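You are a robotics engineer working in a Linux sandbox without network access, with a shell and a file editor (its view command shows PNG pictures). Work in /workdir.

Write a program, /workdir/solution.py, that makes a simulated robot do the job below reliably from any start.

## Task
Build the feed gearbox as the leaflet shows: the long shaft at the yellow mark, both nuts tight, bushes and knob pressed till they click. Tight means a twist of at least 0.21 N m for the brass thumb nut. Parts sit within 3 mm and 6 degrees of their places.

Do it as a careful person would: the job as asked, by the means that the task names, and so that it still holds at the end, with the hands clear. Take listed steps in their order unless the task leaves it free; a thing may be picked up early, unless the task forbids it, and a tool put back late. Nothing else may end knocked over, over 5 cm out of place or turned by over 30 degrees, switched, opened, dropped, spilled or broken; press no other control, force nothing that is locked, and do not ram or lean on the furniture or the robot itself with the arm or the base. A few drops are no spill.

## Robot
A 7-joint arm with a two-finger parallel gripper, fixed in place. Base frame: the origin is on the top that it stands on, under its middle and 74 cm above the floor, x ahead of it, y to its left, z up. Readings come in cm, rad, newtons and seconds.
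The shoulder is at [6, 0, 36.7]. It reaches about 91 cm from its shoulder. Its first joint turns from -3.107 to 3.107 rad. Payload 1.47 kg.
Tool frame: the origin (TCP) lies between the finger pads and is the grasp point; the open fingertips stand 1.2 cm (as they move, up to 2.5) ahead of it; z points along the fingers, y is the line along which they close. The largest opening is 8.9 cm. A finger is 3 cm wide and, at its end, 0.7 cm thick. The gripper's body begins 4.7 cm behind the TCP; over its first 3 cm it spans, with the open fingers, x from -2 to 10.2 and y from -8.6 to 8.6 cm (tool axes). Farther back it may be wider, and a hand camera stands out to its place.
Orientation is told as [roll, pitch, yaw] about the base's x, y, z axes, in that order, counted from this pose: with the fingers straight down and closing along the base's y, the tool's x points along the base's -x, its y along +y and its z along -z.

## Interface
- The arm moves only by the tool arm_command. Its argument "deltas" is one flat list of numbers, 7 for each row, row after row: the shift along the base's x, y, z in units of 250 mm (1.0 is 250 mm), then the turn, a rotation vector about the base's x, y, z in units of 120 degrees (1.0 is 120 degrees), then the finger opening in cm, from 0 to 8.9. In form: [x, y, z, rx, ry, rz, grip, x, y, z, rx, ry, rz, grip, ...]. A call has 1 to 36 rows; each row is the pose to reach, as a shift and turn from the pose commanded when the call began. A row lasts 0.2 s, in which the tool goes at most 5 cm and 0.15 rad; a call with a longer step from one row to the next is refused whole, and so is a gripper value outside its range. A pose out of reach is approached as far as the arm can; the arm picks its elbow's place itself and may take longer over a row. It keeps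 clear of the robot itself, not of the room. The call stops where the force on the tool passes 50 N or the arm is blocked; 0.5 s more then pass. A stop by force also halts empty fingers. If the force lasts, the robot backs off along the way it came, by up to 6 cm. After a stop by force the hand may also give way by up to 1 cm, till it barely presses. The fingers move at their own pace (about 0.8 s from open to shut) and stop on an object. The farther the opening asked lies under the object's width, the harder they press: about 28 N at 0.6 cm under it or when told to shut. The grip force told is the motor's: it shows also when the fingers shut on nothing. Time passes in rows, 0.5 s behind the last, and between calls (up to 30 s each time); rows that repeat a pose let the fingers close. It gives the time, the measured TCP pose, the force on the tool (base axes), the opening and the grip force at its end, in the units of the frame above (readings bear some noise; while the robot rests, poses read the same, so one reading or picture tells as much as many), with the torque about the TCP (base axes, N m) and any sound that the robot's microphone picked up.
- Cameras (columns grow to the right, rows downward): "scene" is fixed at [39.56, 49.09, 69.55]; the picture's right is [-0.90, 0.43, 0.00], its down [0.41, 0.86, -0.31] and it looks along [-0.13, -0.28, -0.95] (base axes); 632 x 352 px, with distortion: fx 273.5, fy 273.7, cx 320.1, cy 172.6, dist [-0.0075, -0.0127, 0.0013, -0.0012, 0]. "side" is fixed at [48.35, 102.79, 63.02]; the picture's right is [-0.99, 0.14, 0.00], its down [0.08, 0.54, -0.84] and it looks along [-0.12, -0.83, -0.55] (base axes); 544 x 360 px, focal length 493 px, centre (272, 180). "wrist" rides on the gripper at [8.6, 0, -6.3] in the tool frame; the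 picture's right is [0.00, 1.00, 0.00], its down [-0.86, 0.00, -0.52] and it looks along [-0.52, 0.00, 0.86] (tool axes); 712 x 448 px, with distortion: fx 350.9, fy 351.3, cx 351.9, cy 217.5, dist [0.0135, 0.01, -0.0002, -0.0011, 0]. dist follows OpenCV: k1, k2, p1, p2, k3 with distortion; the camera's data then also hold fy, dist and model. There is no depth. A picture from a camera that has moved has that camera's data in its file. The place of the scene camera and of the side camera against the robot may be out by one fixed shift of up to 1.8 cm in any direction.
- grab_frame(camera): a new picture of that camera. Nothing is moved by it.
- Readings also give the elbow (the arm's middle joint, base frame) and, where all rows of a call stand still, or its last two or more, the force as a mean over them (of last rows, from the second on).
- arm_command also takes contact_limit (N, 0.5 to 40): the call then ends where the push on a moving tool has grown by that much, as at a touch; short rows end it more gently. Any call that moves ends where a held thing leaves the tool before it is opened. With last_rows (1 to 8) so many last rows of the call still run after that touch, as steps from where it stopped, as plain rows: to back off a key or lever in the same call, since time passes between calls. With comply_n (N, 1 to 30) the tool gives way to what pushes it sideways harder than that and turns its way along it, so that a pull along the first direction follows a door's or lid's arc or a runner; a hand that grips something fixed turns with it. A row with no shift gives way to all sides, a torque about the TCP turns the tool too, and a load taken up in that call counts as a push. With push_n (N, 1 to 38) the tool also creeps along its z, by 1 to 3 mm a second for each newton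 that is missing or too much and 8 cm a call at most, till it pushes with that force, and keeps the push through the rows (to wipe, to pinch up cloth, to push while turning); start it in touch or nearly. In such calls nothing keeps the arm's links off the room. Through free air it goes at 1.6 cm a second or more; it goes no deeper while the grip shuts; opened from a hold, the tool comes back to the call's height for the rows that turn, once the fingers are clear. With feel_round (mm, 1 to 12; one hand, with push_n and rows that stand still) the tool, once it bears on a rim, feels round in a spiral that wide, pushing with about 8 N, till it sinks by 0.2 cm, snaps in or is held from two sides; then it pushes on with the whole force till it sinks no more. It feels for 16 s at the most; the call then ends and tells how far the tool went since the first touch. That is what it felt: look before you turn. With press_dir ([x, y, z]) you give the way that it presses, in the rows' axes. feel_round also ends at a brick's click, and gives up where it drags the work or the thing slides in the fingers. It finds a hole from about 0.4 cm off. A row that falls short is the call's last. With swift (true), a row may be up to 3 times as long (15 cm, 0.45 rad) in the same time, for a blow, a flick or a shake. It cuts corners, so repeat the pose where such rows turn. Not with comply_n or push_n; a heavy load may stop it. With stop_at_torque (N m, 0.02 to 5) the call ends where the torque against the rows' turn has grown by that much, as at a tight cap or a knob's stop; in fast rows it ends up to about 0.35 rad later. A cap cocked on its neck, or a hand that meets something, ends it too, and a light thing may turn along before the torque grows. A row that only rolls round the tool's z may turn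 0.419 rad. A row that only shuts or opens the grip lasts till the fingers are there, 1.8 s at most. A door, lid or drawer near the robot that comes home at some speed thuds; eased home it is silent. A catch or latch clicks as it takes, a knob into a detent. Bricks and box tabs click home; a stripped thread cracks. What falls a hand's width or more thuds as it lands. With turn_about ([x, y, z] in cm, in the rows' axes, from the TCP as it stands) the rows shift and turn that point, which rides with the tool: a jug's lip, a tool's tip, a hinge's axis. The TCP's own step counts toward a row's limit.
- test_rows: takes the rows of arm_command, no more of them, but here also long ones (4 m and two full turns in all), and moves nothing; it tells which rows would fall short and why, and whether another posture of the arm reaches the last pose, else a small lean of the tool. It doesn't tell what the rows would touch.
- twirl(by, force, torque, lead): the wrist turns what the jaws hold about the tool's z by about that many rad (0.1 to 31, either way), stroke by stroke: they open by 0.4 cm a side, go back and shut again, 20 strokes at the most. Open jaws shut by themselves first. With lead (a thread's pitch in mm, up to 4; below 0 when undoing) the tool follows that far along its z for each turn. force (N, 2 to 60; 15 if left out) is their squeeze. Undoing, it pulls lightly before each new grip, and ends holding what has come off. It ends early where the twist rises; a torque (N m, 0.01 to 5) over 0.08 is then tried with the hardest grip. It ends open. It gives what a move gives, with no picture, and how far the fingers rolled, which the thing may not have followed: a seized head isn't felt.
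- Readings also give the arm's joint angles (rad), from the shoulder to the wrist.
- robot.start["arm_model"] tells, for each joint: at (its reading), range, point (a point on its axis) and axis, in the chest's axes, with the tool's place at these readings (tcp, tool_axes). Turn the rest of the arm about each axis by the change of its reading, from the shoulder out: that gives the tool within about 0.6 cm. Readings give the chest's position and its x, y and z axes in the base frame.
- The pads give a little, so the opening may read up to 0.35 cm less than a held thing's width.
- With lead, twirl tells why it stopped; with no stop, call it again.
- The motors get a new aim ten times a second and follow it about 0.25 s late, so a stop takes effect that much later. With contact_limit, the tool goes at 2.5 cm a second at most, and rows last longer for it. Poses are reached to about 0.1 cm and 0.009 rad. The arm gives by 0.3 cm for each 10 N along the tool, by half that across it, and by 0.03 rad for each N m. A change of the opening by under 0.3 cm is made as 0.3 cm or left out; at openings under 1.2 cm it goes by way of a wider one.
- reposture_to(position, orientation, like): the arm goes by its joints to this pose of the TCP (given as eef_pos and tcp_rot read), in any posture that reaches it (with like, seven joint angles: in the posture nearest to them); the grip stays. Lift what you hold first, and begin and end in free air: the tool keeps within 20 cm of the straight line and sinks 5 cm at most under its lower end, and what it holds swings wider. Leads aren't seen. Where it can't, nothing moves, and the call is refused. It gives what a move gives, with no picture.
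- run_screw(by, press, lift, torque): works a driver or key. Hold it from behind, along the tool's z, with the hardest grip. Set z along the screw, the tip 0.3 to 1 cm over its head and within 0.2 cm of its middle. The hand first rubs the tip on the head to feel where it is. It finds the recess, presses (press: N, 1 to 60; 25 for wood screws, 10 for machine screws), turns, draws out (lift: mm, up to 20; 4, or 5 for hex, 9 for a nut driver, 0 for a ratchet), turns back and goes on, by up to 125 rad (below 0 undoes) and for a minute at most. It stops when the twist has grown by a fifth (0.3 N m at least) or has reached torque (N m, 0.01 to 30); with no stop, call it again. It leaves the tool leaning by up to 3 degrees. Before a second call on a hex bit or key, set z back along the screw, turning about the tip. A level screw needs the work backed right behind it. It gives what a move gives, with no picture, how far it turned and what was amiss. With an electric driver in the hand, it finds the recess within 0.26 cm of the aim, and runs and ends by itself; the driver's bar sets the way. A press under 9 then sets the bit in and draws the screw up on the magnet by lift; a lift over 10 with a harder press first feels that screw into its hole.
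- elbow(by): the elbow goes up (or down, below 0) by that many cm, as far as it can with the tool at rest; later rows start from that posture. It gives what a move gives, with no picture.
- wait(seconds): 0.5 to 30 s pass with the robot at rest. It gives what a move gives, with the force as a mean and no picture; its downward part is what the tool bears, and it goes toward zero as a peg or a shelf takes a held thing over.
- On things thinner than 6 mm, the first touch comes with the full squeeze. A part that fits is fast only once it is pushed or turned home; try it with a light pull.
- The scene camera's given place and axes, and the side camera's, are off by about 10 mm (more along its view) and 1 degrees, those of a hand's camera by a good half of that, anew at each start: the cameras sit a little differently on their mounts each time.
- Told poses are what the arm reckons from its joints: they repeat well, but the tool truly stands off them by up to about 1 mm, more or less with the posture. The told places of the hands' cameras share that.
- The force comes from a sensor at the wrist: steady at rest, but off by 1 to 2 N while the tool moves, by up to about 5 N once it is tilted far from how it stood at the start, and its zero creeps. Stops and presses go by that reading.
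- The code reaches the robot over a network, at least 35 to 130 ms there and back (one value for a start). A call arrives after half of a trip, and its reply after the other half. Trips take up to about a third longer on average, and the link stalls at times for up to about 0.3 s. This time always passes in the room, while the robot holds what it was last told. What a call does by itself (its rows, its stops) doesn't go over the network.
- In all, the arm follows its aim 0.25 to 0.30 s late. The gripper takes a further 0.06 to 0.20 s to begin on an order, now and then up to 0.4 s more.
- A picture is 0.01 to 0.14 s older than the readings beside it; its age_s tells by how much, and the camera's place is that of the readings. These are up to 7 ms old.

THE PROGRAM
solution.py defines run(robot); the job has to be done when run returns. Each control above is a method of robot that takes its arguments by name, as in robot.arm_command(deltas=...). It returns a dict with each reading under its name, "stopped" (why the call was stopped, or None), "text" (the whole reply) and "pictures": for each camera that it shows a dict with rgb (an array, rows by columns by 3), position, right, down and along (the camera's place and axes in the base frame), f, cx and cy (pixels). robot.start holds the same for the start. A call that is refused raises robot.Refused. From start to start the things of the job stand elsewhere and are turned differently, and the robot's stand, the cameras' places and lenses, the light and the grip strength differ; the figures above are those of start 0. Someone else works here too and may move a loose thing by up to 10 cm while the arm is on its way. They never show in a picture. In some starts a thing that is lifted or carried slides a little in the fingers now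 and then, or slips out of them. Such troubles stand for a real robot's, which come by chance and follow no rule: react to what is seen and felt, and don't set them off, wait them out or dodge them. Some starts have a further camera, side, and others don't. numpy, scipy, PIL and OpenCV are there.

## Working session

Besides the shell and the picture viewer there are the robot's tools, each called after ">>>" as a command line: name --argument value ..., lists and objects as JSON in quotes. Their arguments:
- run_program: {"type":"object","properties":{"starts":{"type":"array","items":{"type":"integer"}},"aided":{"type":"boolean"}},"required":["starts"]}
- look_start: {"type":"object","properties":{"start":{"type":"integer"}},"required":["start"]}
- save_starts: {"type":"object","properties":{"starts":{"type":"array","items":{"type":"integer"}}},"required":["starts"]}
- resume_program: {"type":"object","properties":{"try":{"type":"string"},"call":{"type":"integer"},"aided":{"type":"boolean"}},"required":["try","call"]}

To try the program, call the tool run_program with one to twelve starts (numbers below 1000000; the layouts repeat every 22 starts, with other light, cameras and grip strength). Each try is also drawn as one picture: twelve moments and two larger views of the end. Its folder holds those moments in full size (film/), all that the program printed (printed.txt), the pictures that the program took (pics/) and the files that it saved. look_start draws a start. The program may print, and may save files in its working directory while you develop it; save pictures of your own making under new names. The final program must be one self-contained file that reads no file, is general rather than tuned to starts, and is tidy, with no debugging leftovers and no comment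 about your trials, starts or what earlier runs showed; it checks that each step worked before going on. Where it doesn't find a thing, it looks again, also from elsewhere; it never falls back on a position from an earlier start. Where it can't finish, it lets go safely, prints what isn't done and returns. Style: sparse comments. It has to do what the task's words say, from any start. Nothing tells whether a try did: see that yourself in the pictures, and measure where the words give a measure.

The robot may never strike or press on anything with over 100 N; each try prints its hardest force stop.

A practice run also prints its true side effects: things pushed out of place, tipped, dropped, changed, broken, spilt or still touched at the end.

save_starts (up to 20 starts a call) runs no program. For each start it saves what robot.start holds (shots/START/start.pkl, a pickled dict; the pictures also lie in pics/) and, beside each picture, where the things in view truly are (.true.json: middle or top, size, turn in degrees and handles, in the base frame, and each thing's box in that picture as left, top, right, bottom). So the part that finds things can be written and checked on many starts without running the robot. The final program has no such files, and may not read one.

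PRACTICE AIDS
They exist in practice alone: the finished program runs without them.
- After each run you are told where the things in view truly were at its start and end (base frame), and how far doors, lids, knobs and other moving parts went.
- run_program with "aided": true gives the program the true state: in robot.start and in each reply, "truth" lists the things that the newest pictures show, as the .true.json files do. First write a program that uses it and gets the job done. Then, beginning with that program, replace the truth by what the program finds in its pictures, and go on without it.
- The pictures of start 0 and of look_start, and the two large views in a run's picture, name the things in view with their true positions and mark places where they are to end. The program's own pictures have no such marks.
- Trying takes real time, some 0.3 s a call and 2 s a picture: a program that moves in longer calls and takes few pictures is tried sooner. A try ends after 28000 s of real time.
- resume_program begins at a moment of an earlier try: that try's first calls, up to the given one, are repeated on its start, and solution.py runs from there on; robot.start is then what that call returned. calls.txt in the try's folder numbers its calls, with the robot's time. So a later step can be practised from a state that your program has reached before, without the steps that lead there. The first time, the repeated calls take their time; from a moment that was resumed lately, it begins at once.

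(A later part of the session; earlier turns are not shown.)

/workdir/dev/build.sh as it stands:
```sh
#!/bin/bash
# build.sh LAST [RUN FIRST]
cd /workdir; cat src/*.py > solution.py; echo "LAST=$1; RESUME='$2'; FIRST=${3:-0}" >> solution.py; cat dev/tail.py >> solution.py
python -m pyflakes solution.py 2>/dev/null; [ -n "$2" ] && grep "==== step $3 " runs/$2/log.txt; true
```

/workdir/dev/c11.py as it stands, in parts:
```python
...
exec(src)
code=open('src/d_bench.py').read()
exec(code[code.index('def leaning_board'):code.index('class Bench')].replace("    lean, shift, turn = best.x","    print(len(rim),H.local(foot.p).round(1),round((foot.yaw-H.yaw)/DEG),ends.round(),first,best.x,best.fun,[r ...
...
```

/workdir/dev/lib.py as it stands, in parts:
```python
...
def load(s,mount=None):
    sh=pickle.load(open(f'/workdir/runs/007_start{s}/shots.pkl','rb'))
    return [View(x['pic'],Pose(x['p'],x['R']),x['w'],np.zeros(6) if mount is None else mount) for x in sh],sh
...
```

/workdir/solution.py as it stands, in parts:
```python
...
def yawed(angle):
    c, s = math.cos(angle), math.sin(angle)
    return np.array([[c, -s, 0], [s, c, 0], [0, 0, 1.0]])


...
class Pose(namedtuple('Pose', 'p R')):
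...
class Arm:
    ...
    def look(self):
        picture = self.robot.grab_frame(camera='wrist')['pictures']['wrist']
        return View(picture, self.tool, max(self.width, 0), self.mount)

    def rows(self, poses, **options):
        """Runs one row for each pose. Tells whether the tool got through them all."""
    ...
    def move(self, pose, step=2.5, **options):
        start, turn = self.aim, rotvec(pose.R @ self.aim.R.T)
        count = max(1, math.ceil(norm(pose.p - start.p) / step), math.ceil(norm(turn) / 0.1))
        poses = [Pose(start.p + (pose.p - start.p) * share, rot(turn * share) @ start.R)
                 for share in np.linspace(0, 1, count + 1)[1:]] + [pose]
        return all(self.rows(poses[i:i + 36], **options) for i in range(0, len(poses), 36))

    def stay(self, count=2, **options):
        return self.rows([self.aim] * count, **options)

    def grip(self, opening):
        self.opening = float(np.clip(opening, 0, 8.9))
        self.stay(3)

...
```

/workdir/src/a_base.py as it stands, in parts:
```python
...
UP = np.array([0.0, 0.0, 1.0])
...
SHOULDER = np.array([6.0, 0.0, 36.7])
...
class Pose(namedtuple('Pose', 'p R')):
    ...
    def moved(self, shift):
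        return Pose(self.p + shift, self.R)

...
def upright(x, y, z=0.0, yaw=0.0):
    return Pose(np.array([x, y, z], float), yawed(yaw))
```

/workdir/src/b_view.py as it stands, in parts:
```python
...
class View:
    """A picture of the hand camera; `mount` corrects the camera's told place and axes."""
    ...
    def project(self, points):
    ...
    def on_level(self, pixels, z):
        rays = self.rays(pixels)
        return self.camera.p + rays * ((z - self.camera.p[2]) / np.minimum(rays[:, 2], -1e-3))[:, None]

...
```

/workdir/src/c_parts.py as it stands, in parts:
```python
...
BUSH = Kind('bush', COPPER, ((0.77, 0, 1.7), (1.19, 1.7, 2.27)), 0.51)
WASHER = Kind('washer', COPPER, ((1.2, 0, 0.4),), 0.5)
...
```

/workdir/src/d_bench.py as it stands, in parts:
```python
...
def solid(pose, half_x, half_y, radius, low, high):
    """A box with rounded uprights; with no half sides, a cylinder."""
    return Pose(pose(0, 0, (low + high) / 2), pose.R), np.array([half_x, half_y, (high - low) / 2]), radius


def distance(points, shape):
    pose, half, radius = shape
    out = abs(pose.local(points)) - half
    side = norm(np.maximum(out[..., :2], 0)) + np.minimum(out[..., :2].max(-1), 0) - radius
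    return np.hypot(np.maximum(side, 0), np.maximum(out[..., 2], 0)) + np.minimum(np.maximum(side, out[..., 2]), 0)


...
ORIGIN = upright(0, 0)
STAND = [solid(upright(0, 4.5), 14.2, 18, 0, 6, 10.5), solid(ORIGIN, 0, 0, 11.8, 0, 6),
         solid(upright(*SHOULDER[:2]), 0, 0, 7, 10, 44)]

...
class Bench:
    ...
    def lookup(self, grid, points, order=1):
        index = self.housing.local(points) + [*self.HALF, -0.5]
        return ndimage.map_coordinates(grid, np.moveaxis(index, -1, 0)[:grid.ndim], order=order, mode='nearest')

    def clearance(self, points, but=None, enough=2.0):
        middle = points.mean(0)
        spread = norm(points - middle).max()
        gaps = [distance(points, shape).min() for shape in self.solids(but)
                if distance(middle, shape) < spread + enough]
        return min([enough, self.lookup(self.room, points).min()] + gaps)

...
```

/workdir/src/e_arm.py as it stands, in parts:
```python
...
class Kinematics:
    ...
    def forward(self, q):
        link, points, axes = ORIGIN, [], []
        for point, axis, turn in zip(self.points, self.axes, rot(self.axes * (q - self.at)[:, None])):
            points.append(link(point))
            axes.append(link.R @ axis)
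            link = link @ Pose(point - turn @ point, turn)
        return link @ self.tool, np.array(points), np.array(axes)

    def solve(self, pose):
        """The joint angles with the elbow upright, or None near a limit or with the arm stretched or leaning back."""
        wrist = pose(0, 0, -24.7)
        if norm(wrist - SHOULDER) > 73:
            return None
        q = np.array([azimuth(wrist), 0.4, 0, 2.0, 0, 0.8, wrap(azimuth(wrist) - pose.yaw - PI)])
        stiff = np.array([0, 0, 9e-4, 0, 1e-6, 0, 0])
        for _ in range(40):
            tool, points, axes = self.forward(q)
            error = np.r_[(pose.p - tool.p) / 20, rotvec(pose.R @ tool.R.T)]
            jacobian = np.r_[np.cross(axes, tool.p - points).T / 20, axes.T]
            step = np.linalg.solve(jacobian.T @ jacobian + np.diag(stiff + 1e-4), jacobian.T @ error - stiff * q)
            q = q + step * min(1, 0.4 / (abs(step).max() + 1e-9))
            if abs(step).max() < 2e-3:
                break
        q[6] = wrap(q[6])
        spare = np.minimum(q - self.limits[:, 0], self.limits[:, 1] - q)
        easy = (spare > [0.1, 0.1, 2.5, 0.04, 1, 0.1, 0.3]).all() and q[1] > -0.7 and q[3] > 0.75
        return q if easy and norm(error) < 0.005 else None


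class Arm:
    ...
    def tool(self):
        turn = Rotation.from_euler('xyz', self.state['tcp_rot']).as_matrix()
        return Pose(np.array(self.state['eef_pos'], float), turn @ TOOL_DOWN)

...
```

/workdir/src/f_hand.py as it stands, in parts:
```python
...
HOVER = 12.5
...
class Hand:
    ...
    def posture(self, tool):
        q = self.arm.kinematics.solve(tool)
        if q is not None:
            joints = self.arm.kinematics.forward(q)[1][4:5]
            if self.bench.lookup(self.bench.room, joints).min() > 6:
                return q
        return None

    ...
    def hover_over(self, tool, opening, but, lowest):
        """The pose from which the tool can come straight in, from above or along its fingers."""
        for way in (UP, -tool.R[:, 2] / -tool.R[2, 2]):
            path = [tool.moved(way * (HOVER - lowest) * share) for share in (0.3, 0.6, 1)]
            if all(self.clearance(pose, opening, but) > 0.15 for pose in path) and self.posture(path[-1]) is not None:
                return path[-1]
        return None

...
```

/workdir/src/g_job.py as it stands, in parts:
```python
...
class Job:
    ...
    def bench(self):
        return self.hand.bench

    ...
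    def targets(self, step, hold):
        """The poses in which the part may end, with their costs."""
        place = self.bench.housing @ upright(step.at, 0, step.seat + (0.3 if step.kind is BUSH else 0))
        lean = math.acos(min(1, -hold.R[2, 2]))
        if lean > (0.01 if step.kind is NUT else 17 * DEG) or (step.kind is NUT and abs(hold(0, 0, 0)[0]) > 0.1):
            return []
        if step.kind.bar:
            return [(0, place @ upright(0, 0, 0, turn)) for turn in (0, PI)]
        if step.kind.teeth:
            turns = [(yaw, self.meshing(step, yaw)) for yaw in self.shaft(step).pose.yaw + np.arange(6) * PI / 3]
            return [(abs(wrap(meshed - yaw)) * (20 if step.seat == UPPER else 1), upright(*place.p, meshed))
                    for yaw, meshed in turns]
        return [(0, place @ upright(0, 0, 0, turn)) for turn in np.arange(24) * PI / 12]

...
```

```bash
cd /workdir; cat runs/013_start0/log.txt
```

```text
--- 16 0 0
29.5 [-0.24  2.86 -0.  ] 21.9 -> [ 0.34 -0.25  0.01  2.86  0.01  0.52 -0.  ] True
29.0 [-0.26  2.88 -0.  ] 21.4 -> [ 0.34 -0.26  0.01  2.88  0.01  0.52 -0.  ] True
28.5 [-0.28  2.89 -0.  ] 20.9 -> [ 0.34 -0.28  0.01  2.89  0.01  0.53 -0.  ] True
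28.0 [-0.3   2.91 -0.  ] 20.4 -> [ 0.34 -0.3   0.01  2.91  0.01  0.53 -0.  ] True
27.5 [-0.32  2.93 -0.  ] 19.9 -> [ 0.34 -0.32  0.01  2.93  0.01  0.53 -0.  ] True
27.0 [-0.34  2.94 -0.  ] 19.4 -> [ 0.34 -0.34  0.02  2.94  0.01  0.54 -0.  ] True
26.5 [-0.36  2.96 -0.  ] 18.9 -> [ 0.34 -0.36  0.01  2.96  0.01  0.54 -0.01] True
26.0 [-0.38  2.98 -0.  ] 18.4 -> [ 0.34 -0.38  0.01  2.98  0.01  0.55 -0.01] True
25.5 [-0.41  2.99 -0.  ] 17.9 -> [ 0.34 -0.41  0.02  2.99  0.01  0.55 -0.  ] True
25.0 [-0.43  3.01 -0.  ] 17.4 -> [ 0.34 -0.43  0.01  3.01  0.01  0.56 -0.01] True
24.5 [-0.45  3.02 -0.  ] 16.9 -> [ 0.34 -0.45  0.01  3.03  0.01  0.57 -0.01] True
24.0 [-0.48  3.04 -0.  ] 16.4 -> [ 0.34 -0.48  0.01  3.04  0.01  0.57 -0.01] True
23.5 [-0.5   3.06 -0.  ] 15.9 -> [ 0.34 -0.5   0.01  3.06  0.01  0.58 -0.01] True
23.0 [-0.53  3.07 -0.  ] 15.4 -> [ 0.34 -0.53  0.01  3.08  0.01  0.59 -0.01] True
22.5 [-0.56  3.09 -0.  ] 14.9 -> [ 0.34 -0.56  0.01  3.09  0.01  0.61 -0.01] True
22.0 [-0.59  3.11 -0.  ] 14.4 -> [ 0.34 -0.59  0.01  3.11  0.01  0.62 -0.01] True
21.5 [-0.62  3.12 -0.  ] 13.9 -> [ 0.34 -0.62  0.01  3.12  0.01  0.64 -0.01] True
21.0 [-0.65  3.14 -0.  ] 13.4 -> [ 0.34 -0.65  0.01  3.14  0.01  0.65 -0.01] True
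20.5 [-0.68  3.16 -0.  ] 12.9 -> [ 0.34 -0.68  0.01  3.16  0.02  0.67 -0.01] True
20.0 None None -> [ 0.12 -0.74  0.38  3.16  0.39  0.72 -0.24] True
--- 7 0 0
28.0 [ 0.14  2.9  -0.  ] 20.4 -> [ 0.33  0.14  0.01  2.9  -0.01  0.1   0.  ] True
27.5 [ 0.13  2.92 -0.  ] 19.9 -> [ 0.33  0.13  0.01  2.92 -0.01  0.09  0.  ] True
27.0 [ 0.12  2.93 -0.  ] 19.4 -> [ 0.33  0.12  0.02  2.94 -0.    0.08  0.  ] True
26.5 [ 0.11  2.95 -0.  ] 18.9 -> [ 0.33  0.11  0.02  2.95 -0.    0.07  0.  ] True
26.0 [ 0.1   2.97 -0.  ] 18.4 -> [ 0.33  0.1   0.02  2.97 -0.    0.07  0.  ] True
25.5 [ 0.09  2.98 -0.  ] 17.9 -> [ 0.33  0.1   0.02  2.98 -0.    0.06  0.  ] True
25.0 [ 0.09  3.   -0.  ] 17.4 -> [ 0.33  0.09  0.02  3.   -0.    0.05  0.  ] True
24.5 [ 0.08  3.02 -0.  ] 16.9 -> [ 0.33  0.08  0.02  3.02 -0.    0.04 -0.  ] True
24.0 [ 0.07  3.03 -0.  ] 16.4 -> [ 0.33  0.07  0.02  3.03 -0.    0.04 -0.  ] True
23.5 [ 0.06  3.05 -0.  ] 15.9 -> [ 0.33  0.06  0.02  3.05 -0.    0.03 -0.  ] True
23.0 [ 0.05  3.06 -0.  ] 15.4 -> [ 0.32  0.05  0.02  3.07 -0.    0.02 -0.  ] True
22.5 [ 0.04  3.08 -0.  ] 14.9 -> [ 0.32  0.04  0.03  3.08  0.    0.02 -0.  ] True
22.0 [ 0.03  3.1  -0.  ] 14.4 -> [ 0.32  0.03  0.03  3.1   0.    0.01 -0.01] True
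21.5 [ 0.02  3.11 -0.  ] 13.9 -> [ 0.31  0.02  0.04  3.11  0.01  0.   -0.01] True
21.0 [ 0.01  3.13 -0.  ] 13.4 -> [ 0.3   0.01  0.05  3.13  0.01 -0.   -0.01] True
20.5 [0.   3.14 0.  ] 12.9 -> [ 0.3   0.    0.05  3.14  0.   -0.01 -0.  ] True
20.0 [-0.01  3.16  0.  ] 12.4 -> [ 0.3  -0.    0.05  3.16 -0.02 -0.02  0.01] True
19.5 [-0.01  3.18  0.  ] 11.9 -> [ 0.28 -0.02 -0.03  3.17 -0.24 -0.02  0.13] True
19.0 [-0.02  3.19  0.  ] 11.4 -> [ 0.2   0.   -0.15  3.14 -0.79 -0.    0.49] True
18.5 [-0.03  3.21  0.  ] 10.9 -> [ 0.18 -0.   -0.16  3.15 -0.86 -0.    0.54] True
18.0 [-0.04  3.22  0.  ] 10.4 -> [ 0.14 -0.   -0.17  3.15 -1.   -0.    0.62] True
17.5 [-0.05  3.24  0.  ] 9.9 -> [ 0.12 -0.   -0.18  3.15 -1.11 -0.    0.7 ] True
17.0 [-0.06  3.26  0.  ] 9.4 -> [ 0.1  -0.   -0.2   3.15 -1.21 -0.    0.77] True
16.5 [-0.07  3.27  0.  ] 8.9 -> [ 0.09 -0.   -0.21  3.15 -1.3  -0.    0.83] True
16.0 [-0.08  3.29  0.  ] 8.4 -> [ 0.07  0.01 -0.22  3.14 -1.44 -0.    0.94] True
15.5 [-0.1  3.3  0. ] 7.9 -> [ 0.06  0.   -0.23  3.14 -1.52 -0.    0.99] True
15.0 [-0.11  3.32  0.  ] 7.4 -> [ 0.05  0.   -0.24  3.14 -1.59 -0.    1.04] True
14.5 [-0.12  3.34  0.  ] 6.9 -> [ 0.04  0.   -0.25  3.14 -1.65 -0.    1.08] True
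14.0 [-0.13  3.35  0.  ] 6.4 -> [ 0.03  0.   -0.26  3.14 -1.71 -0.    1.13] True
13.5 [-0.14  3.37  0.  ] 5.9 -> [ 0.02 -0.   -0.27  3.14 -1.77 -0.    1.18] True
13.0 [-0.16  3.38  0.  ] 5.4 -> [ 0.02 -0.   -0.26  3.14 -1.77 -0.    1.18] False
--- 16 -24 0
18.5 [-0.29  2.86 -0.  ] 21.6 -> [ 0.37 -0.3  -0.02  2.86 -0.01  0.99  0.01] True
18.0 [-0.31  2.88 -0.  ] 21.1 -> [ 0.37 -0.32 -0.02  2.88 -0.01  0.99  0.01] True
17.5 [-0.33  2.9  -0.  ] 20.6 -> [ 0.37 -0.33 -0.02  2.9  -0.01  1.    0.01] True
17.0 [-0.35  2.91 -0.  ] 20.1 -> [ 0.37 -0.35 -0.02  2.91 -0.01  1.    0.01] True
16.5 [-0.37  2.93 -0.  ] 19.6 -> [ 0.37 -0.38 -0.02  2.93 -0.01  1.    0.01] True
16.0 [-0.39  2.95 -0.  ] 19.1 -> [ 0.37 -0.4  -0.02  2.95 -0.01  1.01  0.01] True
15.5 [-0.42  2.96 -0.  ] 18.6 -> [ 0.37 -0.42 -0.02  2.96 -0.01  1.01  0.01] True
15.0 [-0.44  2.98 -0.  ] 18.1 -> [ 0.37 -0.44 -0.02  2.98 -0.01  1.02  0.01] True
14.5 [-0.46  2.99 -0.  ] 17.6 -> [ 0.37 -0.46 -0.02  3.   -0.01  1.03  0.01] True
14.0 [-0.49  3.01 -0.  ] 17.1 -> [ 0.37 -0.49 -0.02  3.01 -0.01  1.03  0.01] True
13.5 [-0.51  3.03 -0.  ] 16.6 -> [ 0.37 -0.51 -0.02  3.03 -0.01  1.04  0.01] True
13.0 [-0.54  3.04 -0.  ] 16.1 -> [ 0.37 -0.54 -0.02  3.04 -0.01  1.05  0.01] True
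12.5 [-0.57  3.06 -0.  ] 15.6 -> [ 0.37 -0.56 -0.02  3.06 -0.01  1.06  0.01] True
12.0 [-0.59  3.07 -0.  ] 15.1 -> [ 0.36 -0.59 -0.02  3.08 -0.01  1.08  0.01] True
11.5 [-0.62  3.09 -0.  ] 14.6 -> [ 0.36 -0.62 -0.02  3.09 -0.01  1.09  0.01] True
11.0 [-0.65  3.11 -0.  ] 14.1 -> [ 0.36 -0.65 -0.02  3.11 -0.01  1.1   0.01] True
10.5 [-0.69  3.12 -0.  ] 13.6 -> [ 0.36 -0.69 -0.02  3.12 -0.01  1.12  0.01] True
10.0 None None -> [ 0.36 -0.72 -0.02  3.14 -0.01  1.14  0.01] True
9.5 None None -> [ 0.36 -0.76 -0.02  3.16 -0.01  1.16  0.01] True
9.0 None None -> [ 0.66 -0.84 -0.46  3.16 -0.33  1.23  0.25] True
--- 7 -24 0
19.0 [ 0.12  2.85 -0.  ] 22.1 -> [ 0.34  0.12  0.01  2.86 -0.    0.58  0.  ] True
18.5 [ 0.11  2.87 -0.  ] 21.6 -> [ 0.34  0.11  0.01  2.87 -0.    0.57  0.  ] True
18.0 [ 0.1   2.89 -0.  ] 21.1 -> [ 0.34  0.1   0.01  2.89 -0.    0.56  0.  ] True
17.5 [ 0.09  2.9  -0.  ] 20.6 -> [ 0.34  0.09  0.01  2.91 -0.    0.56  0.  ] True
17.0 [ 0.08  2.92 -0.  ] 20.1 -> [ 0.34  0.08  0.01  2.92 -0.    0.56  0.  ] True
16.5 [ 0.07  2.94 -0.  ] 19.6 -> [ 0.34  0.07  0.01  2.94 -0.    0.55  0.  ] True
16.0 [ 0.06  2.95 -0.  ] 19.1 -> [ 0.34  0.06  0.01  2.96 -0.    0.54  0.  ] True
15.5 [ 0.05  2.97 -0.  ] 18.6 -> [0.34 0.04 0.01 2.97 0.   0.54 0.  ] True
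15.0 [ 0.04  2.99 -0.  ] 18.1 -> [0.34 0.04 0.01 2.99 0.   0.53 0.  ] True
14.5 [ 0.03  3.   -0.  ] 17.6 -> [0.34 0.03 0.01 3.   0.   0.52 0.  ] True
14.0 [ 0.02  3.02 -0.  ] 17.1 -> [0.34 0.02 0.01 3.02 0.   0.52 0.  ] True
13.5 [ 0.01  3.03 -0.  ] 16.6 -> [0.34 0.   0.01 3.04 0.   0.51 0.  ] True
13.0 [-0.    3.05 -0.  ] 16.1 -> [ 0.34 -0.    0.01  3.05  0.    0.51  0.  ] True
12.5 [-0.01  3.07 -0.  ] 15.6 -> [ 0.34 -0.02  0.01  3.07  0.    0.5   0.  ] True
12.0 [-0.03  3.08 -0.  ] 15.1 -> [ 0.34 -0.03  0.01  3.09  0.    0.5   0.  ] True
11.5 [-0.04  3.1  -0.  ] 14.6 -> [ 0.34 -0.03  0.01  3.09  0.    0.5   0.  ] False
--- 7 -32 0
15.0 [ 0.15  2.86 -0.  ] 21.6 -> [ 0.31  0.15  0.03  2.86 -0.01  0.69  0.01] True
14.5 [ 0.14  2.88 -0.  ] 21.1 -> [ 0.31  0.14  0.03  2.88 -0.01  0.68  0.01] True
14.0 [ 0.13  2.9  -0.  ] 20.6 -> [ 0.31  0.13  0.03  2.9  -0.01  0.68  0.01] True
13.5 [ 0.12  2.91 -0.  ] 20.1 -> [ 0.31  0.12  0.04  2.91 -0.01  0.67  0.01] True
13.0 [ 0.11  2.93 -0.  ] 19.6 -> [ 0.31  0.11  0.04  2.93 -0.01  0.66  0.  ] True
12.5 [ 0.1   2.95 -0.  ] 19.1 -> [ 0.31  0.1   0.04  2.94 -0.01  0.65  0.  ] True
12.0 [ 0.09  2.96 -0.  ] 18.6 -> [ 0.31  0.09  0.04  2.96 -0.01  0.65  0.  ] True
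11.5 [ 0.08  2.98 -0.  ] 18.1 -> [ 0.31  0.09  0.04  2.96 -0.01  0.65  0.  ] False
--- 7 -24 -40
20.0 [0.12 2.86 0.42] 21.9 -> [ 0.22  0.12 -0.01  2.86  0.42  0.56  0.16] True
19.5 [0.11 2.88 0.42] 21.4 -> [ 0.22  0.11 -0.01  2.88  0.43  0.56  0.15] True
19.0 [0.1  2.89 0.42] 20.9 -> [ 0.22  0.1  -0.01  2.89  0.43  0.55  0.14] True
18.5 [0.09 2.91 0.43] 20.4 -> [ 0.22  0.09 -0.01  2.91  0.43  0.54  0.14] True
18.0 [0.08 2.92 0.43] 19.9 -> [ 0.22  0.08 -0.01  2.92  0.44  0.54  0.13] True
17.5 [0.07 2.94 0.43] 19.5 -> [ 0.21  0.07 -0.01  2.94  0.44  0.53  0.13] True
17.0 [0.06 2.96 0.44] 19.0 -> [ 0.21  0.06 -0.01  2.96  0.44  0.53  0.12] True
16.5 [0.05 2.97 0.44] 18.5 -> [ 0.21  0.05 -0.01  2.97  0.44  0.52  0.12] True
16.0 [0.04 2.99 0.44] 18.0 -> [ 0.21  0.04 -0.01  2.99  0.44  0.52  0.11] True
15.5 [0.03 3.   0.44] 17.6 -> [ 0.21  0.03 -0.01  3.    0.45  0.51  0.11] True
15.0 [0.02 3.02 0.44] 17.1 -> [ 0.21  0.02 -0.01  3.02  0.45  0.51  0.1 ] True
14.5 [0.01 3.03 0.45] 16.6 -> [ 0.2   0.01 -0.01  3.03  0.45  0.5   0.1 ] True
14.0 [-0.    3.05  0.45] 16.1 -> [ 0.2   0.   -0.01  3.05  0.45  0.5   0.09] True
13.5 [-0.01  3.07  0.45] 15.6 -> [ 0.2  -0.01 -0.01  3.07  0.46  0.49  0.09] True
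13.0 [-0.02  3.08  0.45] 15.2 -> [ 0.2  -0.02 -0.02  3.08  0.45  0.49  0.08] True
12.5 [-0.03  3.1   0.45] 14.7 -> [ 0.2  -0.03 -0.02  3.1   0.46  0.48  0.08] True
12.0 [-0.04  3.11  0.45] 14.2 -> [ 0.2  -0.04 -0.02  3.11  0.46  0.48  0.08] True
11.5 [-0.06  3.13  0.45] 13.7 -> [ 0.2  -0.04 -0.02  3.11  0.46  0.48  0.08] False
--- 16 -24 -40
20.5 [-0.27  2.85  0.25] 22.0 -> [ 0.16 -0.27  0.01  2.85  0.25  0.94  0.33] True
20.0 [-0.29  2.87  0.25] 21.5 -> [ 0.16 -0.29  0.01  2.87  0.25  0.95  0.33] True
19.5 [-0.31  2.88  0.24] 21.0 -> [ 0.15 -0.31  0.01  2.89  0.24  0.95  0.32] True
19.0 [-0.33  2.9   0.24] 20.5 -> [ 0.15 -0.33  0.    2.9   0.24  0.95  0.32] True
18.5 [-0.35  2.92  0.24] 20.0 -> [ 0.15 -0.35  0.    2.92  0.24  0.96  0.32] True
18.0 [-0.37  2.93  0.23] 19.5 -> [ 0.14 -0.37  0.    2.93  0.23  0.96  0.32] True
17.5 [-0.39  2.95  0.23] 19.0 -> [ 0.14 -0.39  0.    2.95  0.23  0.97  0.32] True
17.0 [-0.41  2.96  0.23] 18.6 -> [ 0.14 -0.41 -0.    2.96  0.22  0.97  0.32] True
16.5 [-0.43  2.98  0.23] 18.1 -> [ 0.13 -0.44 -0.    2.98  0.22  0.98  0.32] True
16.0 [-0.46  3.    0.22] 17.6 -> [ 0.13 -0.46 -0.    3.    0.22  0.99  0.32] True
15.5 [-0.48  3.01  0.22] 17.1 -> [ 0.12 -0.48 -0.    3.01  0.21  1.    0.32] True
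15.0 [-0.5   3.03  0.21] 16.6 -> [ 0.12 -0.51 -0.01  3.03  0.21  1.    0.31] True
14.5 [-0.53  3.04  0.21] 16.1 -> [ 0.12 -0.53 -0.01  3.04  0.2   1.02  0.31] True
14.0 [-0.56  3.06  0.21] 15.7 -> [ 0.11 -0.56 -0.01  3.06  0.2   1.03  0.31] True
13.5 [-0.58  3.07  0.2 ] 15.2 -> [ 0.1  -0.58 -0.01  3.07  0.19  1.04  0.31] True
13.0 [-0.61  3.09  0.2 ] 14.7 -> [ 0.1  -0.61 -0.01  3.09  0.19  1.05  0.31] True
12.5 [-0.64  3.1   0.19] 14.2 -> [ 0.09 -0.64 -0.02  3.11  0.18  1.07  0.31] True
12.0 [-0.67  3.12  0.19] 13.7 -> [ 0.09 -0.65 -0.02  3.11  0.18  1.07  0.31] True
11.5 None None -> [ 0.09 -0.65 -0.02  3.11  0.18  1.07  0.31] False
```

```bash
cd /workdir; cat > dev/p3.py <<'E'
exec(open('/workdir/dev/lib.py').read())
for s,px in ((4,(420,143)),(1,(1152-634,222)),(2,(1709-1268,120)),(8,(348,913-708)),(7,(1608-1268,496-354))):
    st=pickle.load(open(f'shots/{s}/start.pkl','rb')); v=View(st['pictures']['scene'],ORIGIN,0,np.zeros(6))
    p=v.on_level([px],11.5)[0]; print(s,p.round(1), v.project(np.array([p+UP*z for z in (10,20,30,40)])).round().tolist())
E
python dev/p3.py
```

```text
4 [-10.1  21.5  11.5] [[432.0, 116.0], [447.0, 82.0], [467.0, 37.0], [494.0, -24.0]]
1 [-11.1  17.   11.5] [[543.0, 190.0], [574.0, 148.0], [612.0, 94.0], [647.0, 27.0]]
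2 [-10.   18.3  11.5] [[454.0, 83.0], [470.0, 37.0], [490.0, -21.0], [514.0, -94.0]]
8 [-8.8 17.1 11.5] [[351.0, 183.0], [355.0, 156.0], [360.0, 121.0], [367.0, 74.0]]
7 [-9.7 17.4 11.5] [[342.0, 118.0], [345.0, 89.0], [349.0, 51.0], [353.0, 0.0]]
```

```bash
cd /workdir; python - <<'E'
s=open('src/e_arm.py').read()
s=s.replace("[0.1, 0.1, 2.5, 0.04, 1, 0.1, 0.3]","[0.1, 0.1, 2.5, 0.08, 1, 0.1, 0.3]")
open('src/e_arm.py','w').write(s)
s=open('src/d_bench.py').read()
s=s.replace("         solid(upright(*SHOULDER[:2]), 0, 0, 7, 10, 44)]","         solid(upright(*SHOULDER[:2]), 0, 0, 7, 10, 44), solid(upright(-10, 18), 0, 0, 3.5, 10, 150)]")
open('src/d_bench.py','w').write(s)
s=open('src/f_hand.py').read()
s=s.replace("""            joints = self.arm.kinematics.forward(q)[1][4:5]
            if self.bench.lookup(self.bench.room, joints).min() > 6:
""","""            joints = self.arm.kinematics.forward(q)[1]
            if self.bench.lookup(self.bench.room, joints[4:5]).min() > 6 and distance(joints[2:4], STAND[-1]).min() > 6:
""")
s=s.replace("""            path = [tool.moved(way * (HOVER - lowest) * share) for share in (0.3, 0.6, 1)]
            if all(self.clearance(pose, opening, but) > 0.15 for pose in path) and self.posture(path[-1]) is not None:
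                return path[-1]
""","""            path = [tool.moved(way * (HOVER - lowest) * share) for share in (1, 0.6, 0.3, 0)]
            if all(self.clearance(pose, opening, but) > 0.15 for pose in path[:-1]) and all(
                    q is not None and abs(q[4]) < 0.8 for q in map(self.posture, path)):
                return path[0]
""")
open('src/f_hand.py','w').write(s)
s=open('src/g_job.py').read()
s=s.replace("(0.3 if step.kind is BUSH else 0))","(0.35 if step.kind in (BUSH, WASHER) else 0))")
open('src/g_job.py','w').write(s)
E
dev/build.sh 19 011_start0 13
```

```text
==== step 13 washer after call 407
```

>>> resume_program --try "011_start0" --call 407

```text
start 0: the program ran to its end; ended at 1099 s after 155 calls; force stops 0; side effects: none; picture: runs/014_start0/film.png
truly, at the start (base frame, cm): long gear shaft middle [62.2, 33.2, 5.1], turned -135.0 degrees; shaft washer middle [32.5, 3.5, 2.1], turned -135.0 degrees; short gear shaft middle [65.6, 36.6, 4.0], turned -135.0 degrees; shaft washer middle [28.6, -0.3, 2.1], turned -135.0 degrees; short gear shaft middle [58.8, 29.9, 4.0], turned -135.0 degrees; shaft washer middle [24.7, -4.2, 2.1], turned -135.0 degrees; small gear middle [26.5, 18.8, 0.8], turned -117.0 degrees; large gear middle [18.2, 5.5, 0.8], turned -172.0 degrees; small gear middle [48.3, 35.8, 0.8], turned 136.0 degrees; large gear middle [37.9, 7.8, 0.8], turned -36.0 degrees; gear spacer middle [44.4, 19.3, 0.8], turned -43.0 degrees; gear spacer middle [54.4, 17.6, 0.8], turned 134.0 degrees; gear bridge middle [32.4, 33.4, 0.5], turned -162.0 degrees; flanged bush middle [68.9, 46.2, 1.2], turned 105.0 degrees; flanged bush middle [57.7, 38.2, 1.2], turned -163.0 degrees; flanged bush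 middle [48.9, 23.5, 1.2], turned 72.0 degrees
truly, at the end (base frame, cm): long gear shaft middle [42.8, 25.1, 5.5], turned -121.0 degrees; shaft washer middle [42.8, 25.1, 6.7], turned -105.0 degrees; short gear shaft middle [37.1, 19.5, 4.5], turned -116.0 degrees; shaft washer middle [39.9, 22.3, 6.7], turned -104.0 degrees; short gear shaft middle [39.9, 22.3, 4.5], turned -127.0 degrees; shaft washer middle [37.1, 19.5, 6.7], turned -88.0 degrees; small gear middle [42.8, 25.1, 4.1], turned 119.0 degrees; large gear middle [37.1, 19.5, 5.7], turned -116.0 degrees; small gear middle [39.9, 22.3, 5.7], turned 117.0 degrees; large gear middle [39.9, 22.3, 4.1], turned -8.0 degrees; gear spacer middle [37.1, 19.5, 4.1], turned 32.0 degrees; gear spacer middle [42.8, 25.1, 5.7], turned 148.0 degrees; gear bridge middle [39.9, 22.3, 7.5], turned -135.0 degrees; flanged bush middle [42.8, 25.1, 2.2], turned 153.0 degrees; brass thumb nut middle [33.9, 16.2, 9.0], turned 68.0 degrees; brass thumb nut middle [46.0, 28.4, 9.0], turned 72.0 degrees
cpu 58
```

```bash
cd /workdir; sed -n '/step 14/,$p' runs/014_start0/log.txt | grep -v ' look ' | cut -c1-330 | awk '/step 16/{f=1} f||!/arm_  /'
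```

```text
==== step 14 washer after call 431
#432 repo  t758 p[23.85, -7.74, 15.75] yaw-102.8 F[0.7, -0.7, -0.4] Tz0.07 w3.08 q-0.8 -0.4 -0.0 3.0 0.5 0.9 -2.6 
   refit washer [-0.025, 0.0, 0.0] 0.00 0.64
   grasp washer [24.72, -4.21, 4.3] 170.00 8.00 3.50
#435 repo  t772 p[26.17, -4.42, 14.91] yaw170.1 F[0.3, -0.4, 0.1] Tz-0.01 w3.08 q-0.2 -0.5 0.0 3.0 -0.0 0.7 -0.0 
   refit washer [0.025, -0.01, 0.0] 0.00 0.70
#438 arm_ {'contact_limit': 6} t778 p[25.02, -4.22, 6.06] yaw170.2 F[0.4, -0.4, 0.4] Tz0.0 w3.49 q 
   refit washer [0.025, -0.005, 0.0] 0.00 0.71
#441 arm_ {'contact_limit': 4} t781 p[24.8, -4.18, 4.32] yaw170.2 F[0.2, -0.3, 0.3] Tz0.01 w3.49 q 
#446 repo  t787 p[37.13, 19.62, 14.93] yaw-144.9 F[0.1, -0.4, 0.4] Tz0.0 w2.4 q0.6 0.1 -0.0 2.5 -0.0 0.7 -0.0 
#449 arm_ {'contact_limit': 8} t791 p[37.11, 19.51, 10.94] yaw-145.0 F[0.4, -0.2, 0.1] Tz0.0 w2.4 q 
   sink 8.54 8.54 [-4.02, -0.01] [0.4, -0.2, 0.1]
#451 arm_ {'contact_limit': 5} t794 p[37.11, 19.54, 9.25] yaw-145.0 F[0.2, -0.3, 0.3] Tz0.0 w2.4 q 
   sink 6.84 6.85 [-4.0, 0.01] [0.2, -0.3, 0.3]
==== step 15 bridge after call 455
#456 repo  t799 p[30.22, 30.77, 19.45] yaw-128.1 F[0.8, -0.7, -0.1] Tz0.08 w3.08 q0.9 -0.1 -0.0 2.9 0.0 -0.1 -0.0 
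   refit bridge [0.045, -0.02, 0.0] -0.09 0.83
   grasp bridge [32.39, 33.41, 2.76] -162.34 0.00 4.10
#459 repo  t803 p[32.42, 33.41, 15.31] yaw-162.3 F[0.4, -0.2, 0.3] Tz-0.01 w3.08 q0.8 0.2 0.1 2.4 -0.0 0.6 0.6 
   refit bridge [0.0, 0.015, 0.0] 0.00 0.83
#462 arm_ {'contact_limit': 6} t810 p[32.37, 33.43, 4.7] yaw-162.3 F[0.7, -0.4, 0.2] Tz0.0 w4.08 q 
   refit bridge [0.025, -0.03, 0.0] 0.04 0.76
#465 arm_ {'contact_limit': 4} t813 p[32.42, 33.43, 2.78] yaw-162.3 F[0.6, -0.4, 0.6] Tz0.0 w4.08 q 
#470 repo  t819 p[39.89, 22.31, 15.27] yaw-135.4 F[0.6, 0.0, -3.4] Tz0.0 w2.99 q0.6 0.1 -0.0 2.5 0.0 0.5 -0.2 
#473 arm_ {'contact_limit': 8} t822 p[39.87, 22.31, 13.44] yaw-134.9 F[0.5, -0.2, -3.7] Tz0.0 w2.99 q 
   sink 10.64 10.68 [-0.011, 0.01] [0.5, -0.2, -3.7]
#475 arm_ {'contact_limit': 5} t827 p[39.9, 22.32, 9.77] yaw-134.9 F[0.6, 0.0, -2.5] Tz0.0 w2.99 q stopped in row 21: TOUCH
   sink 6.75 7.01 [0.023, -0.004] [0.6, 0.0, -2.5]
==== step 16 thumb nut after call 479
#480 repo  t834 p[22.63, 20.33, 14.86] yaw-62.5 F[0.8, -0.6, -0.4] Tz0.04 w3.67 q0.6 -0.3 0.0 3.0 1.0 0.6 -2.3 
#481 arm_  t835 p[22.65, 20.33, 14.85] yaw-62.6 F[0.9, -0.6, -0.4] Tz0.05 w3.67 q 
   refit thumb nut [0.025, -0.04, 0.0] 0.00 0.86
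   grasp thumb nut [21.01, 23.46, 2.87] -130.00 0.00 3.90
#483 repo  t844 p[21.0, 23.43, 15.42] yaw-130.1 F[0.4, -0.2, 0.3] Tz0.0 w3.67 q1.0 -0.3 0.0 2.9 0.0 0.5 0.1 
#484 arm_  t845 p[21.0, 23.43, 15.41] yaw-130.1 F[0.3, -0.1, 0.3] Tz0.0 w4.0 q 
   refit thumb nut [-0.06, -0.02, 0.0] 0.00 0.76
#486 arm_ {'contact_limit': 6} t851 p[20.95, 23.39, 5.09] yaw-130.1 F[0.5, 0.4, 0.0] Tz0.01 w3.96 q 
   refit thumb nut [-0.01, -0.03, 0.0] 0.00 0.64
#488 arm_  t852 p[20.95, 23.39, 5.1] yaw-130.1 F[0.5, 0.2, 0.1] Tz0.01 w4.0 q 
#489 arm_ {'contact_limit': 4} t854 p[20.98, 23.42, 2.9] yaw-130.1 F[0.6, -0.2, 0.4] Tz0.0 w3.96 q 
#490 arm_  t856 p[20.98, 23.42, 2.89] yaw-130.1 F[0.5, -0.1, 0.5] Tz0.0 w2.81 q 
#492 arm_  t858 p[20.97, 23.4, 5.15] yaw-130.1 F[0.4, -0.4, -0.7] Tz0.0 w2.81 q 
#493 arm_  t859 p[20.93, 23.35, 15.36] yaw-130.1 F[0.5, -0.3, -0.4] Tz-0.01 w2.81 q 
#494 repo  t862 p[45.9, 28.31, 15.35] yaw-144.9 F[0.5, -0.2, -0.4] Tz0.0 w2.81 q0.6 0.3 0.0 2.2 -0.0 0.7 0.0 
#495 arm_  t863 p[45.9, 28.31, 15.32] yaw-144.8 F[0.5, -0.1, -0.4] Tz0.0 w2.81 q 
#497 arm_ {'contact_limit': 8} t865 p[45.86, 28.35, 12.05] yaw-144.8 F[0.4, -0.3, -0.1] Tz0.0 w2.81 q 
   sink 9.20 9.18 [8.49, 0.04] [0.4, -0.3, -0.1]
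#499 arm_ {'contact_limit': 5} t867 p[45.96, 28.34, 11.57] yaw-144.8 F[0.5, -0.3, 0.6] Tz-0.01 w2.81 q stopped in row 5: TOUCH
   sink 7.75 8.70 [8.56, -0.04] [0.5, -0.3, 0.6]
#500 twir {'by': 31, 'force': 15, 'torque': 0.3, 'lead': 1.25} t930 p[45.98, 28.32, 11.21] yaw25.2 F[0.4, -0.4, 0.5] Tz0.0 w4.2 q1.1 0.5 -0.5 2.2 0.4 0.6 3.0 fingers rolled: 19.024 | strokes: 7
   clock: 930.4
eef_pos: [45.98, 28.32, 11.21]
tcp_rot: [0.017, -0.002, 0.44]
force: [0.4, -0.4, 0.5]
mean force: [0.48, -0.35, 0.37]
wrist_torque: [0.06, 0.06, 0.0]
gripper_width: 4.2
grip_force: 0.1
joint angles: [1.075, 0.48, -0.457, 2.154, 0.408, 0.585, 3.019]
elbow: [16.51, 14.49, 60.5]
chest position: [0.0, -0.0, 36.69]
chest axes: [[1.0, 0.0, 0.0], [0.0, 1.0, 0.0], [0.0, 0.0, 1.0]]
hardest press of base, trunk or arm so far: 89 N
stops so far: 1
fingers rolled: 19.024
strokes: 7
#501 arm_  t932 p[45.98, 28.32, 11.21] yaw25.2 F[0.6, -0.5, 0.4] Tz-0.01 w3.49 q1.1 0.5 -0.5 2.2 0.4 0.6 3.0 
#502 arm_  t933 p[46.0, 28.32, 12.67] yaw25.2 F[0.4, -0.4, 0.3] Tz-0.01 w3.49 q1.1 0.5 -0.5 2.2 0.4 0.6 3.0 
#503 arm_  t934 p[45.98, 28.33, 15.04] yaw25.2 F[0.3, -0.2, 0.5] Tz0.0 w3.49 q1.2 0.4 -0.6 2.1 0.4 0.7 3.1 
==== step 17 thumb nut after call 504
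#505 repo  t939 p[47.24, 41.83, 20.84] yaw-134.3 F[0.9, -0.2, 0.2] Tz0.05 w3.49 q0.8 0.3 0.0 2.2 -0.1 0.1 0.0 
#506 repo  t940 p[47.27, 41.77, 14.84] yaw-134.4 F[0.7, -0.6, -0.1] Tz0.06 w3.49 q0.8 0.5 0.0 2.2 -0.1 -0.1 0.1 
#507 arm_  t941 p[47.25, 41.77, 14.84] yaw-134.4 F[0.8, -0.3, 0.1] Tz0.06 w3.49 q 
   refit thumb nut [0.01, -0.03, 0.0] 0.00 0.86
   grasp thumb nut [49.77, 44.3, 2.87] -130.00 0.00 3.90
#509 repo  t945 p[49.71, 44.31, 15.37] yaw-130.1 F[0.6, -0.2, 0.5] Tz0.01 w3.49 q0.8 0.7 0.0 1.5 -0.0 0.9 -0.1 
#510 arm_  t946 p[49.71, 44.31, 15.37] yaw-130.1 F[0.6, -0.2, 0.4] Tz0.0 w3.88 q 
   refit thumb nut [-0.01, -0.06, 0.0] 0.00 0.75
#512 arm_ {'contact_limit': 6} t951 p[49.75, 44.26, 5.12] yaw-130.1 F[0.8, -0.5, 0.5] Tz0.01 w3.88 q 
   refit thumb nut [-0.005, -0.005, 0.0] 0.00 0.64
#514 arm_  t952 p[49.74, 44.25, 5.12] yaw-130.1 F[0.7, -0.4, 0.4] Tz0.01 w3.88 q 
#515 arm_ {'contact_limit': 4} t954 p[49.71, 44.22, 2.8] yaw-130.1 F[0.2, -0.1, 0.7] Tz0.01 w3.88 q 
#516 arm_  t956 p[49.72, 44.25, 2.95] yaw-130.1 F[-0.6, -0.8, 3.0] Tz0.01 w2.81 q 
#518 arm_  t958 p[49.74, 44.24, 5.15] yaw-130.1 F[0.6, -0.3, -0.2] Tz-0.01 w2.81 q 
#519 arm_  t960 p[49.74, 44.2, 15.39] yaw-130.1 F[0.7, -0.2, -0.3] Tz0.0 w2.81 q 
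#520 repo  t962 p[33.85, 16.28, 15.36] yaw-145.0 F[0.6, 0.1, -0.3] Tz0.0 w2.81 q0.6 -0.1 -0.0 2.8 -0.0 0.5 -0.1 
#521 arm_  t963 p[33.87, 16.31, 15.35] yaw-145.0 F[0.7, 0.1, -0.2] Tz0.0 w2.81 q 
#523 arm_ {'contact_limit': 8} t966 p[33.82, 16.34, 12.07] yaw-144.9 F[0.6, -0.4, -0.2] Tz0.01 w2.81 q 
   sink 9.20 9.20 [-8.5, 0.06] [0.6, -0.4, -0.2]
#525 arm_ {'contact_limit': 5} t967 p[33.85, 16.21, 11.66] yaw-145.1 F[0.1, -0.5, 0.5] Tz0.02 w2.75 q stopped in row 4: TOUCH
   sink 7.75 8.79 [-8.57, -0.06] [0.1, -0.5, 0.5]
#526 twir {'by': 31, 'force': 15, 'torque': 0.3, 'lead': 1.25} t1030 p[33.83, 16.15, 11.26] yaw54.6 F[0.7, 0.1, 0.3] Tz0.0 w4.2 q fingers rolled: 18.5 | strokes: 7
   clock: 1029.7
eef_pos: [33.83, 16.15, 11.26]
tcp_rot: [-0.005, -0.009, 0.953]
force: [0.7, 0.1, 0.3]
mean force: [0.62, 0.1, 0.19]
wrist_torque: [0.0, 0.11, 0.0]
gripper_width: 4.2
grip_force: 0.0
joint angles: [0.394, 0.028, 0.129, 2.789, -0.016, 0.314, 2.728]
elbow: [11.31, 2.91, 65.9]
chest position: [0.0, -0.0, 36.69]
chest axes: [[1.0, 0.0, 0.0], [0.0, 1.0, 0.0], [0.0, 0.0, 1.0]]
hardest press of base, trunk or arm so far: 89 N
stops so far: 1
fingers rolled: 18.5
strokes: 7
#527 arm_  t1031 p[33.83, 16.14, 11.25] yaw54.6 F[0.6, 0.2, 0.2] Tz0.0 w3.49 q 
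#528 arm_  t1032 p[33.81, 16.13, 12.79] yaw54.5 F[0.4, -0.2, 0.3] Tz0.0 w3.49 q 
#529 arm_  t1033 p[33.75, 16.19, 15.08] yaw54.6 F[0.5, -0.1, 0.3] Tz0.0 w3.49 q 
==== step 18 knob after call 530
#531 repo  t1040 p[19.54, 13.29, 15.9] yaw-34.4 F[0.9, -0.3, 0.0] Tz0.04 w3.49 q0.4 -0.4 -0.0 3.0 0.5 0.9 -2.6 
#532 arm_  t1041 p[19.55, 13.29, 15.89] yaw-34.5 F[0.8, -0.2, 0.0] Tz0.04 w3.49 q 
   refit knob [0.045, -0.04, 0.0] 0.00 0.76
   grasp knob [17.5, 15.58, 3.54] -160.00 16.00 4.10
#534 repo  t1062 p[17.54, 15.58, 16.01] yaw-160.1 F[0.6, 0.3, 0.3] Tz0.01 w3.49 q0.8 -0.4 0.0 3.0 0.2 0.9 0.3 
#535 arm_  t1063 p[17.54, 15.58, 16.01] yaw-160.1 F[0.5, 0.2, 0.2] Tz0.0 w4.08 q 
   refit knob [-0.12, 0.01, 0.0] 0.00 0.68
#537 arm_ {'contact_limit': 6} t1068 p[17.36, 15.59, 6.0] yaw-160.1 F[0.6, 0.0, 0.3] Tz0.0 w4.08 q 
   refit knob [-0.05, -0.055, 0.0] 0.00 0.61
#539 arm_  t1069 p[17.36, 15.59, 6.02] yaw-160.1 F[0.6, 0.1, 0.2] Tz0.0 w4.08 q 
#540 arm_ {'contact_limit': 4} t1071 p[17.27, 15.54, 3.55] yaw-160.1 F[0.4, 0.1, 0.3] Tz0.01 w4.08 q 
#541 arm_  t1073 p[17.27, 15.53, 3.55] yaw-160.1 F[0.6, 0.1, 0.4] Tz0.01 w2.99 q 
#543 arm_  t1075 p[17.29, 15.53, 6.0] yaw-160.1 F[0.5, 0.4, -0.2] Tz0.01 w2.99 q 
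#544 arm_  t1077 p[17.3, 15.55, 16.04] yaw-160.1 F[0.4, 0.2, -0.1] Tz0.01 w2.99 q 
#545 repo  t1079 p[43.51, 25.69, 16.05] yaw-144.8 F[0.3, 0.2, -0.1] Tz-0.01 w2.99 q0.6 0.4 0.0 2.0 -0.0 1.0 -0.0 
#546 arm_  t1080 p[43.47, 25.7, 16.06] yaw-144.8 F[0.4, 0.3, -0.1] Tz0.0 w2.99 q 
#548 arm_ {'contact_limit': 8} t1082 p[43.47, 25.68, 14.2] yaw-144.8 F[0.6, 0.2, 0.2] Tz0.0 w2.99 q 
   sink 10.64 10.66 [3.98, 0.01] [0.6, 0.2, 0.2]
#550 arm_ {'contact_limit': 5} t1084 p[43.48, 25.66, 13.17] yaw-144.8 F[0.1, -0.2, 0.2] Tz0.0 w2.99 q stopped in row 8: TOUCH
   sink 8.00 9.63 [3.98, -0.02] [0.1, -0.2, 0.2]
#551 arm_  t1085 p[43.48, 25.66, 13.17] yaw-144.8 F[0.3, 0.0, 0.3] Tz0.01 w3.67 q 
#552 arm_  t1086 p[43.49, 25.76, 14.73] yaw-144.8 F[0.3, 0.1, 0.5] Tz-0.01 w3.67 q 
#553 arm_  t1087 p[43.49, 25.71, 15.01] yaw-144.8 F[0.3, 0.4, 0.3] Tz0.01 w3.67 q 
#554 arm_  t1089 p[43.49, 25.71, 15.0] yaw-144.8 F[0.3, 0.5, 0.3] Tz0.01 w0.0 q 
#555 repo  t1090 p[43.48, 25.7, 20.99] yaw-144.8 F[0.6, 0.4, 0.5] Tz0.0 w0.0 q0.6 0.3 0.0 2.0 -0.0 1.1 -0.0 
#556 repo  t1092 p[42.68, 25.13, 14.95] yaw-135.1 F[0.5, 0.2, 0.3] Tz0.0 w0.0 q0.6 0.2 0.0 2.3 -0.0 0.6 -0.2 
#557 arm_ {'contact_limit': 8} t1093 p[42.72, 25.14, 14.44] yaw-135.1 F[0.9, 0.0, 0.6] Tz0.0 w0.0 q 
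#558 arm_ {'contact_limit': 3} t1094 p[42.71, 25.14, 13.74] yaw-135.1 F[0.7, -0.2, 0.8] Tz0.0 w0.0 q stopped in row 7: TOUCH
#559 arm_ {'push_n': 15} t1096 p[42.84, 25.25, 13.72] yaw-135.2 F[-3.7, -3.0, 14.9] Tz-0.01 w0.0 q 
   press 15 11.25 [-3.7, -3.0, 14.9] False
#560 arm_ {'push_n': 25} t1098 p[42.84, 25.26, 13.63] yaw-135.2 F[-7.4, -6.2, 26.1] Tz-0.02 w0.0 q heard: snap
   press 25 11.16 [-7.4, -6.2, 26.1] True
#561 arm_  t1099 p[42.56, 25.09, 13.74] yaw-134.8 F[0.7, -0.1, 0.2] Tz0.0 w0.0 q 
==== step 19 end after call 562
```

View /workdir/runs/014_start0/film.png

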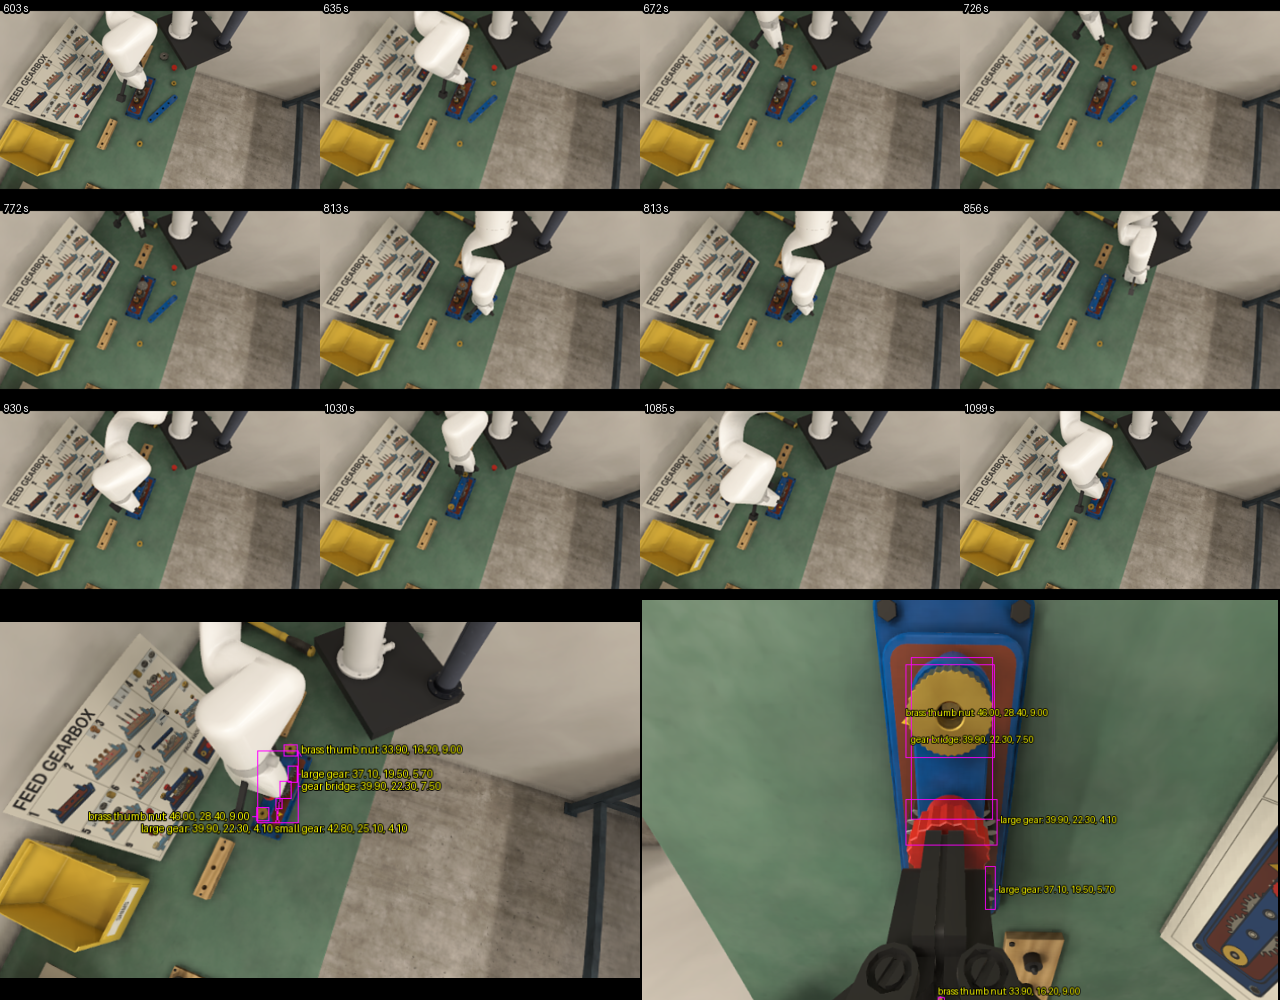

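```bash
cd /workdir; cat src/*.py > solution.py; cat >> solution.py <<'E'
def run(robot):
    out=open('log.txt','w')
    for i in range(4):
        r=robot.twirl(by=31,force=15,torque=0.3,lead=1.25)
        out.write(r['text']+'\n'+str({k:v for k,v in r.items() if k not in('text','pictures')})+'\n\n')
        if r['fingers rolled']<15: break
    arm=Arm(robot); arm.state=r; arm.aim=arm.tool; arm.opening=3.6
    arm.stay(); arm.grip(2)
    for k in range(2):
        arm.rows([Pose(arm.aim.p, yawed(-0.02*(i+1))@arm.aim.R) for i in range(20)],stop_at_torque=0.25)
        out.write(arm.state['text']+'\n\n')
        break
    arm.grip(4); arm.move(arm.aim.moved(UP*5)); arm.look()
E
```

```text
(no output)
```

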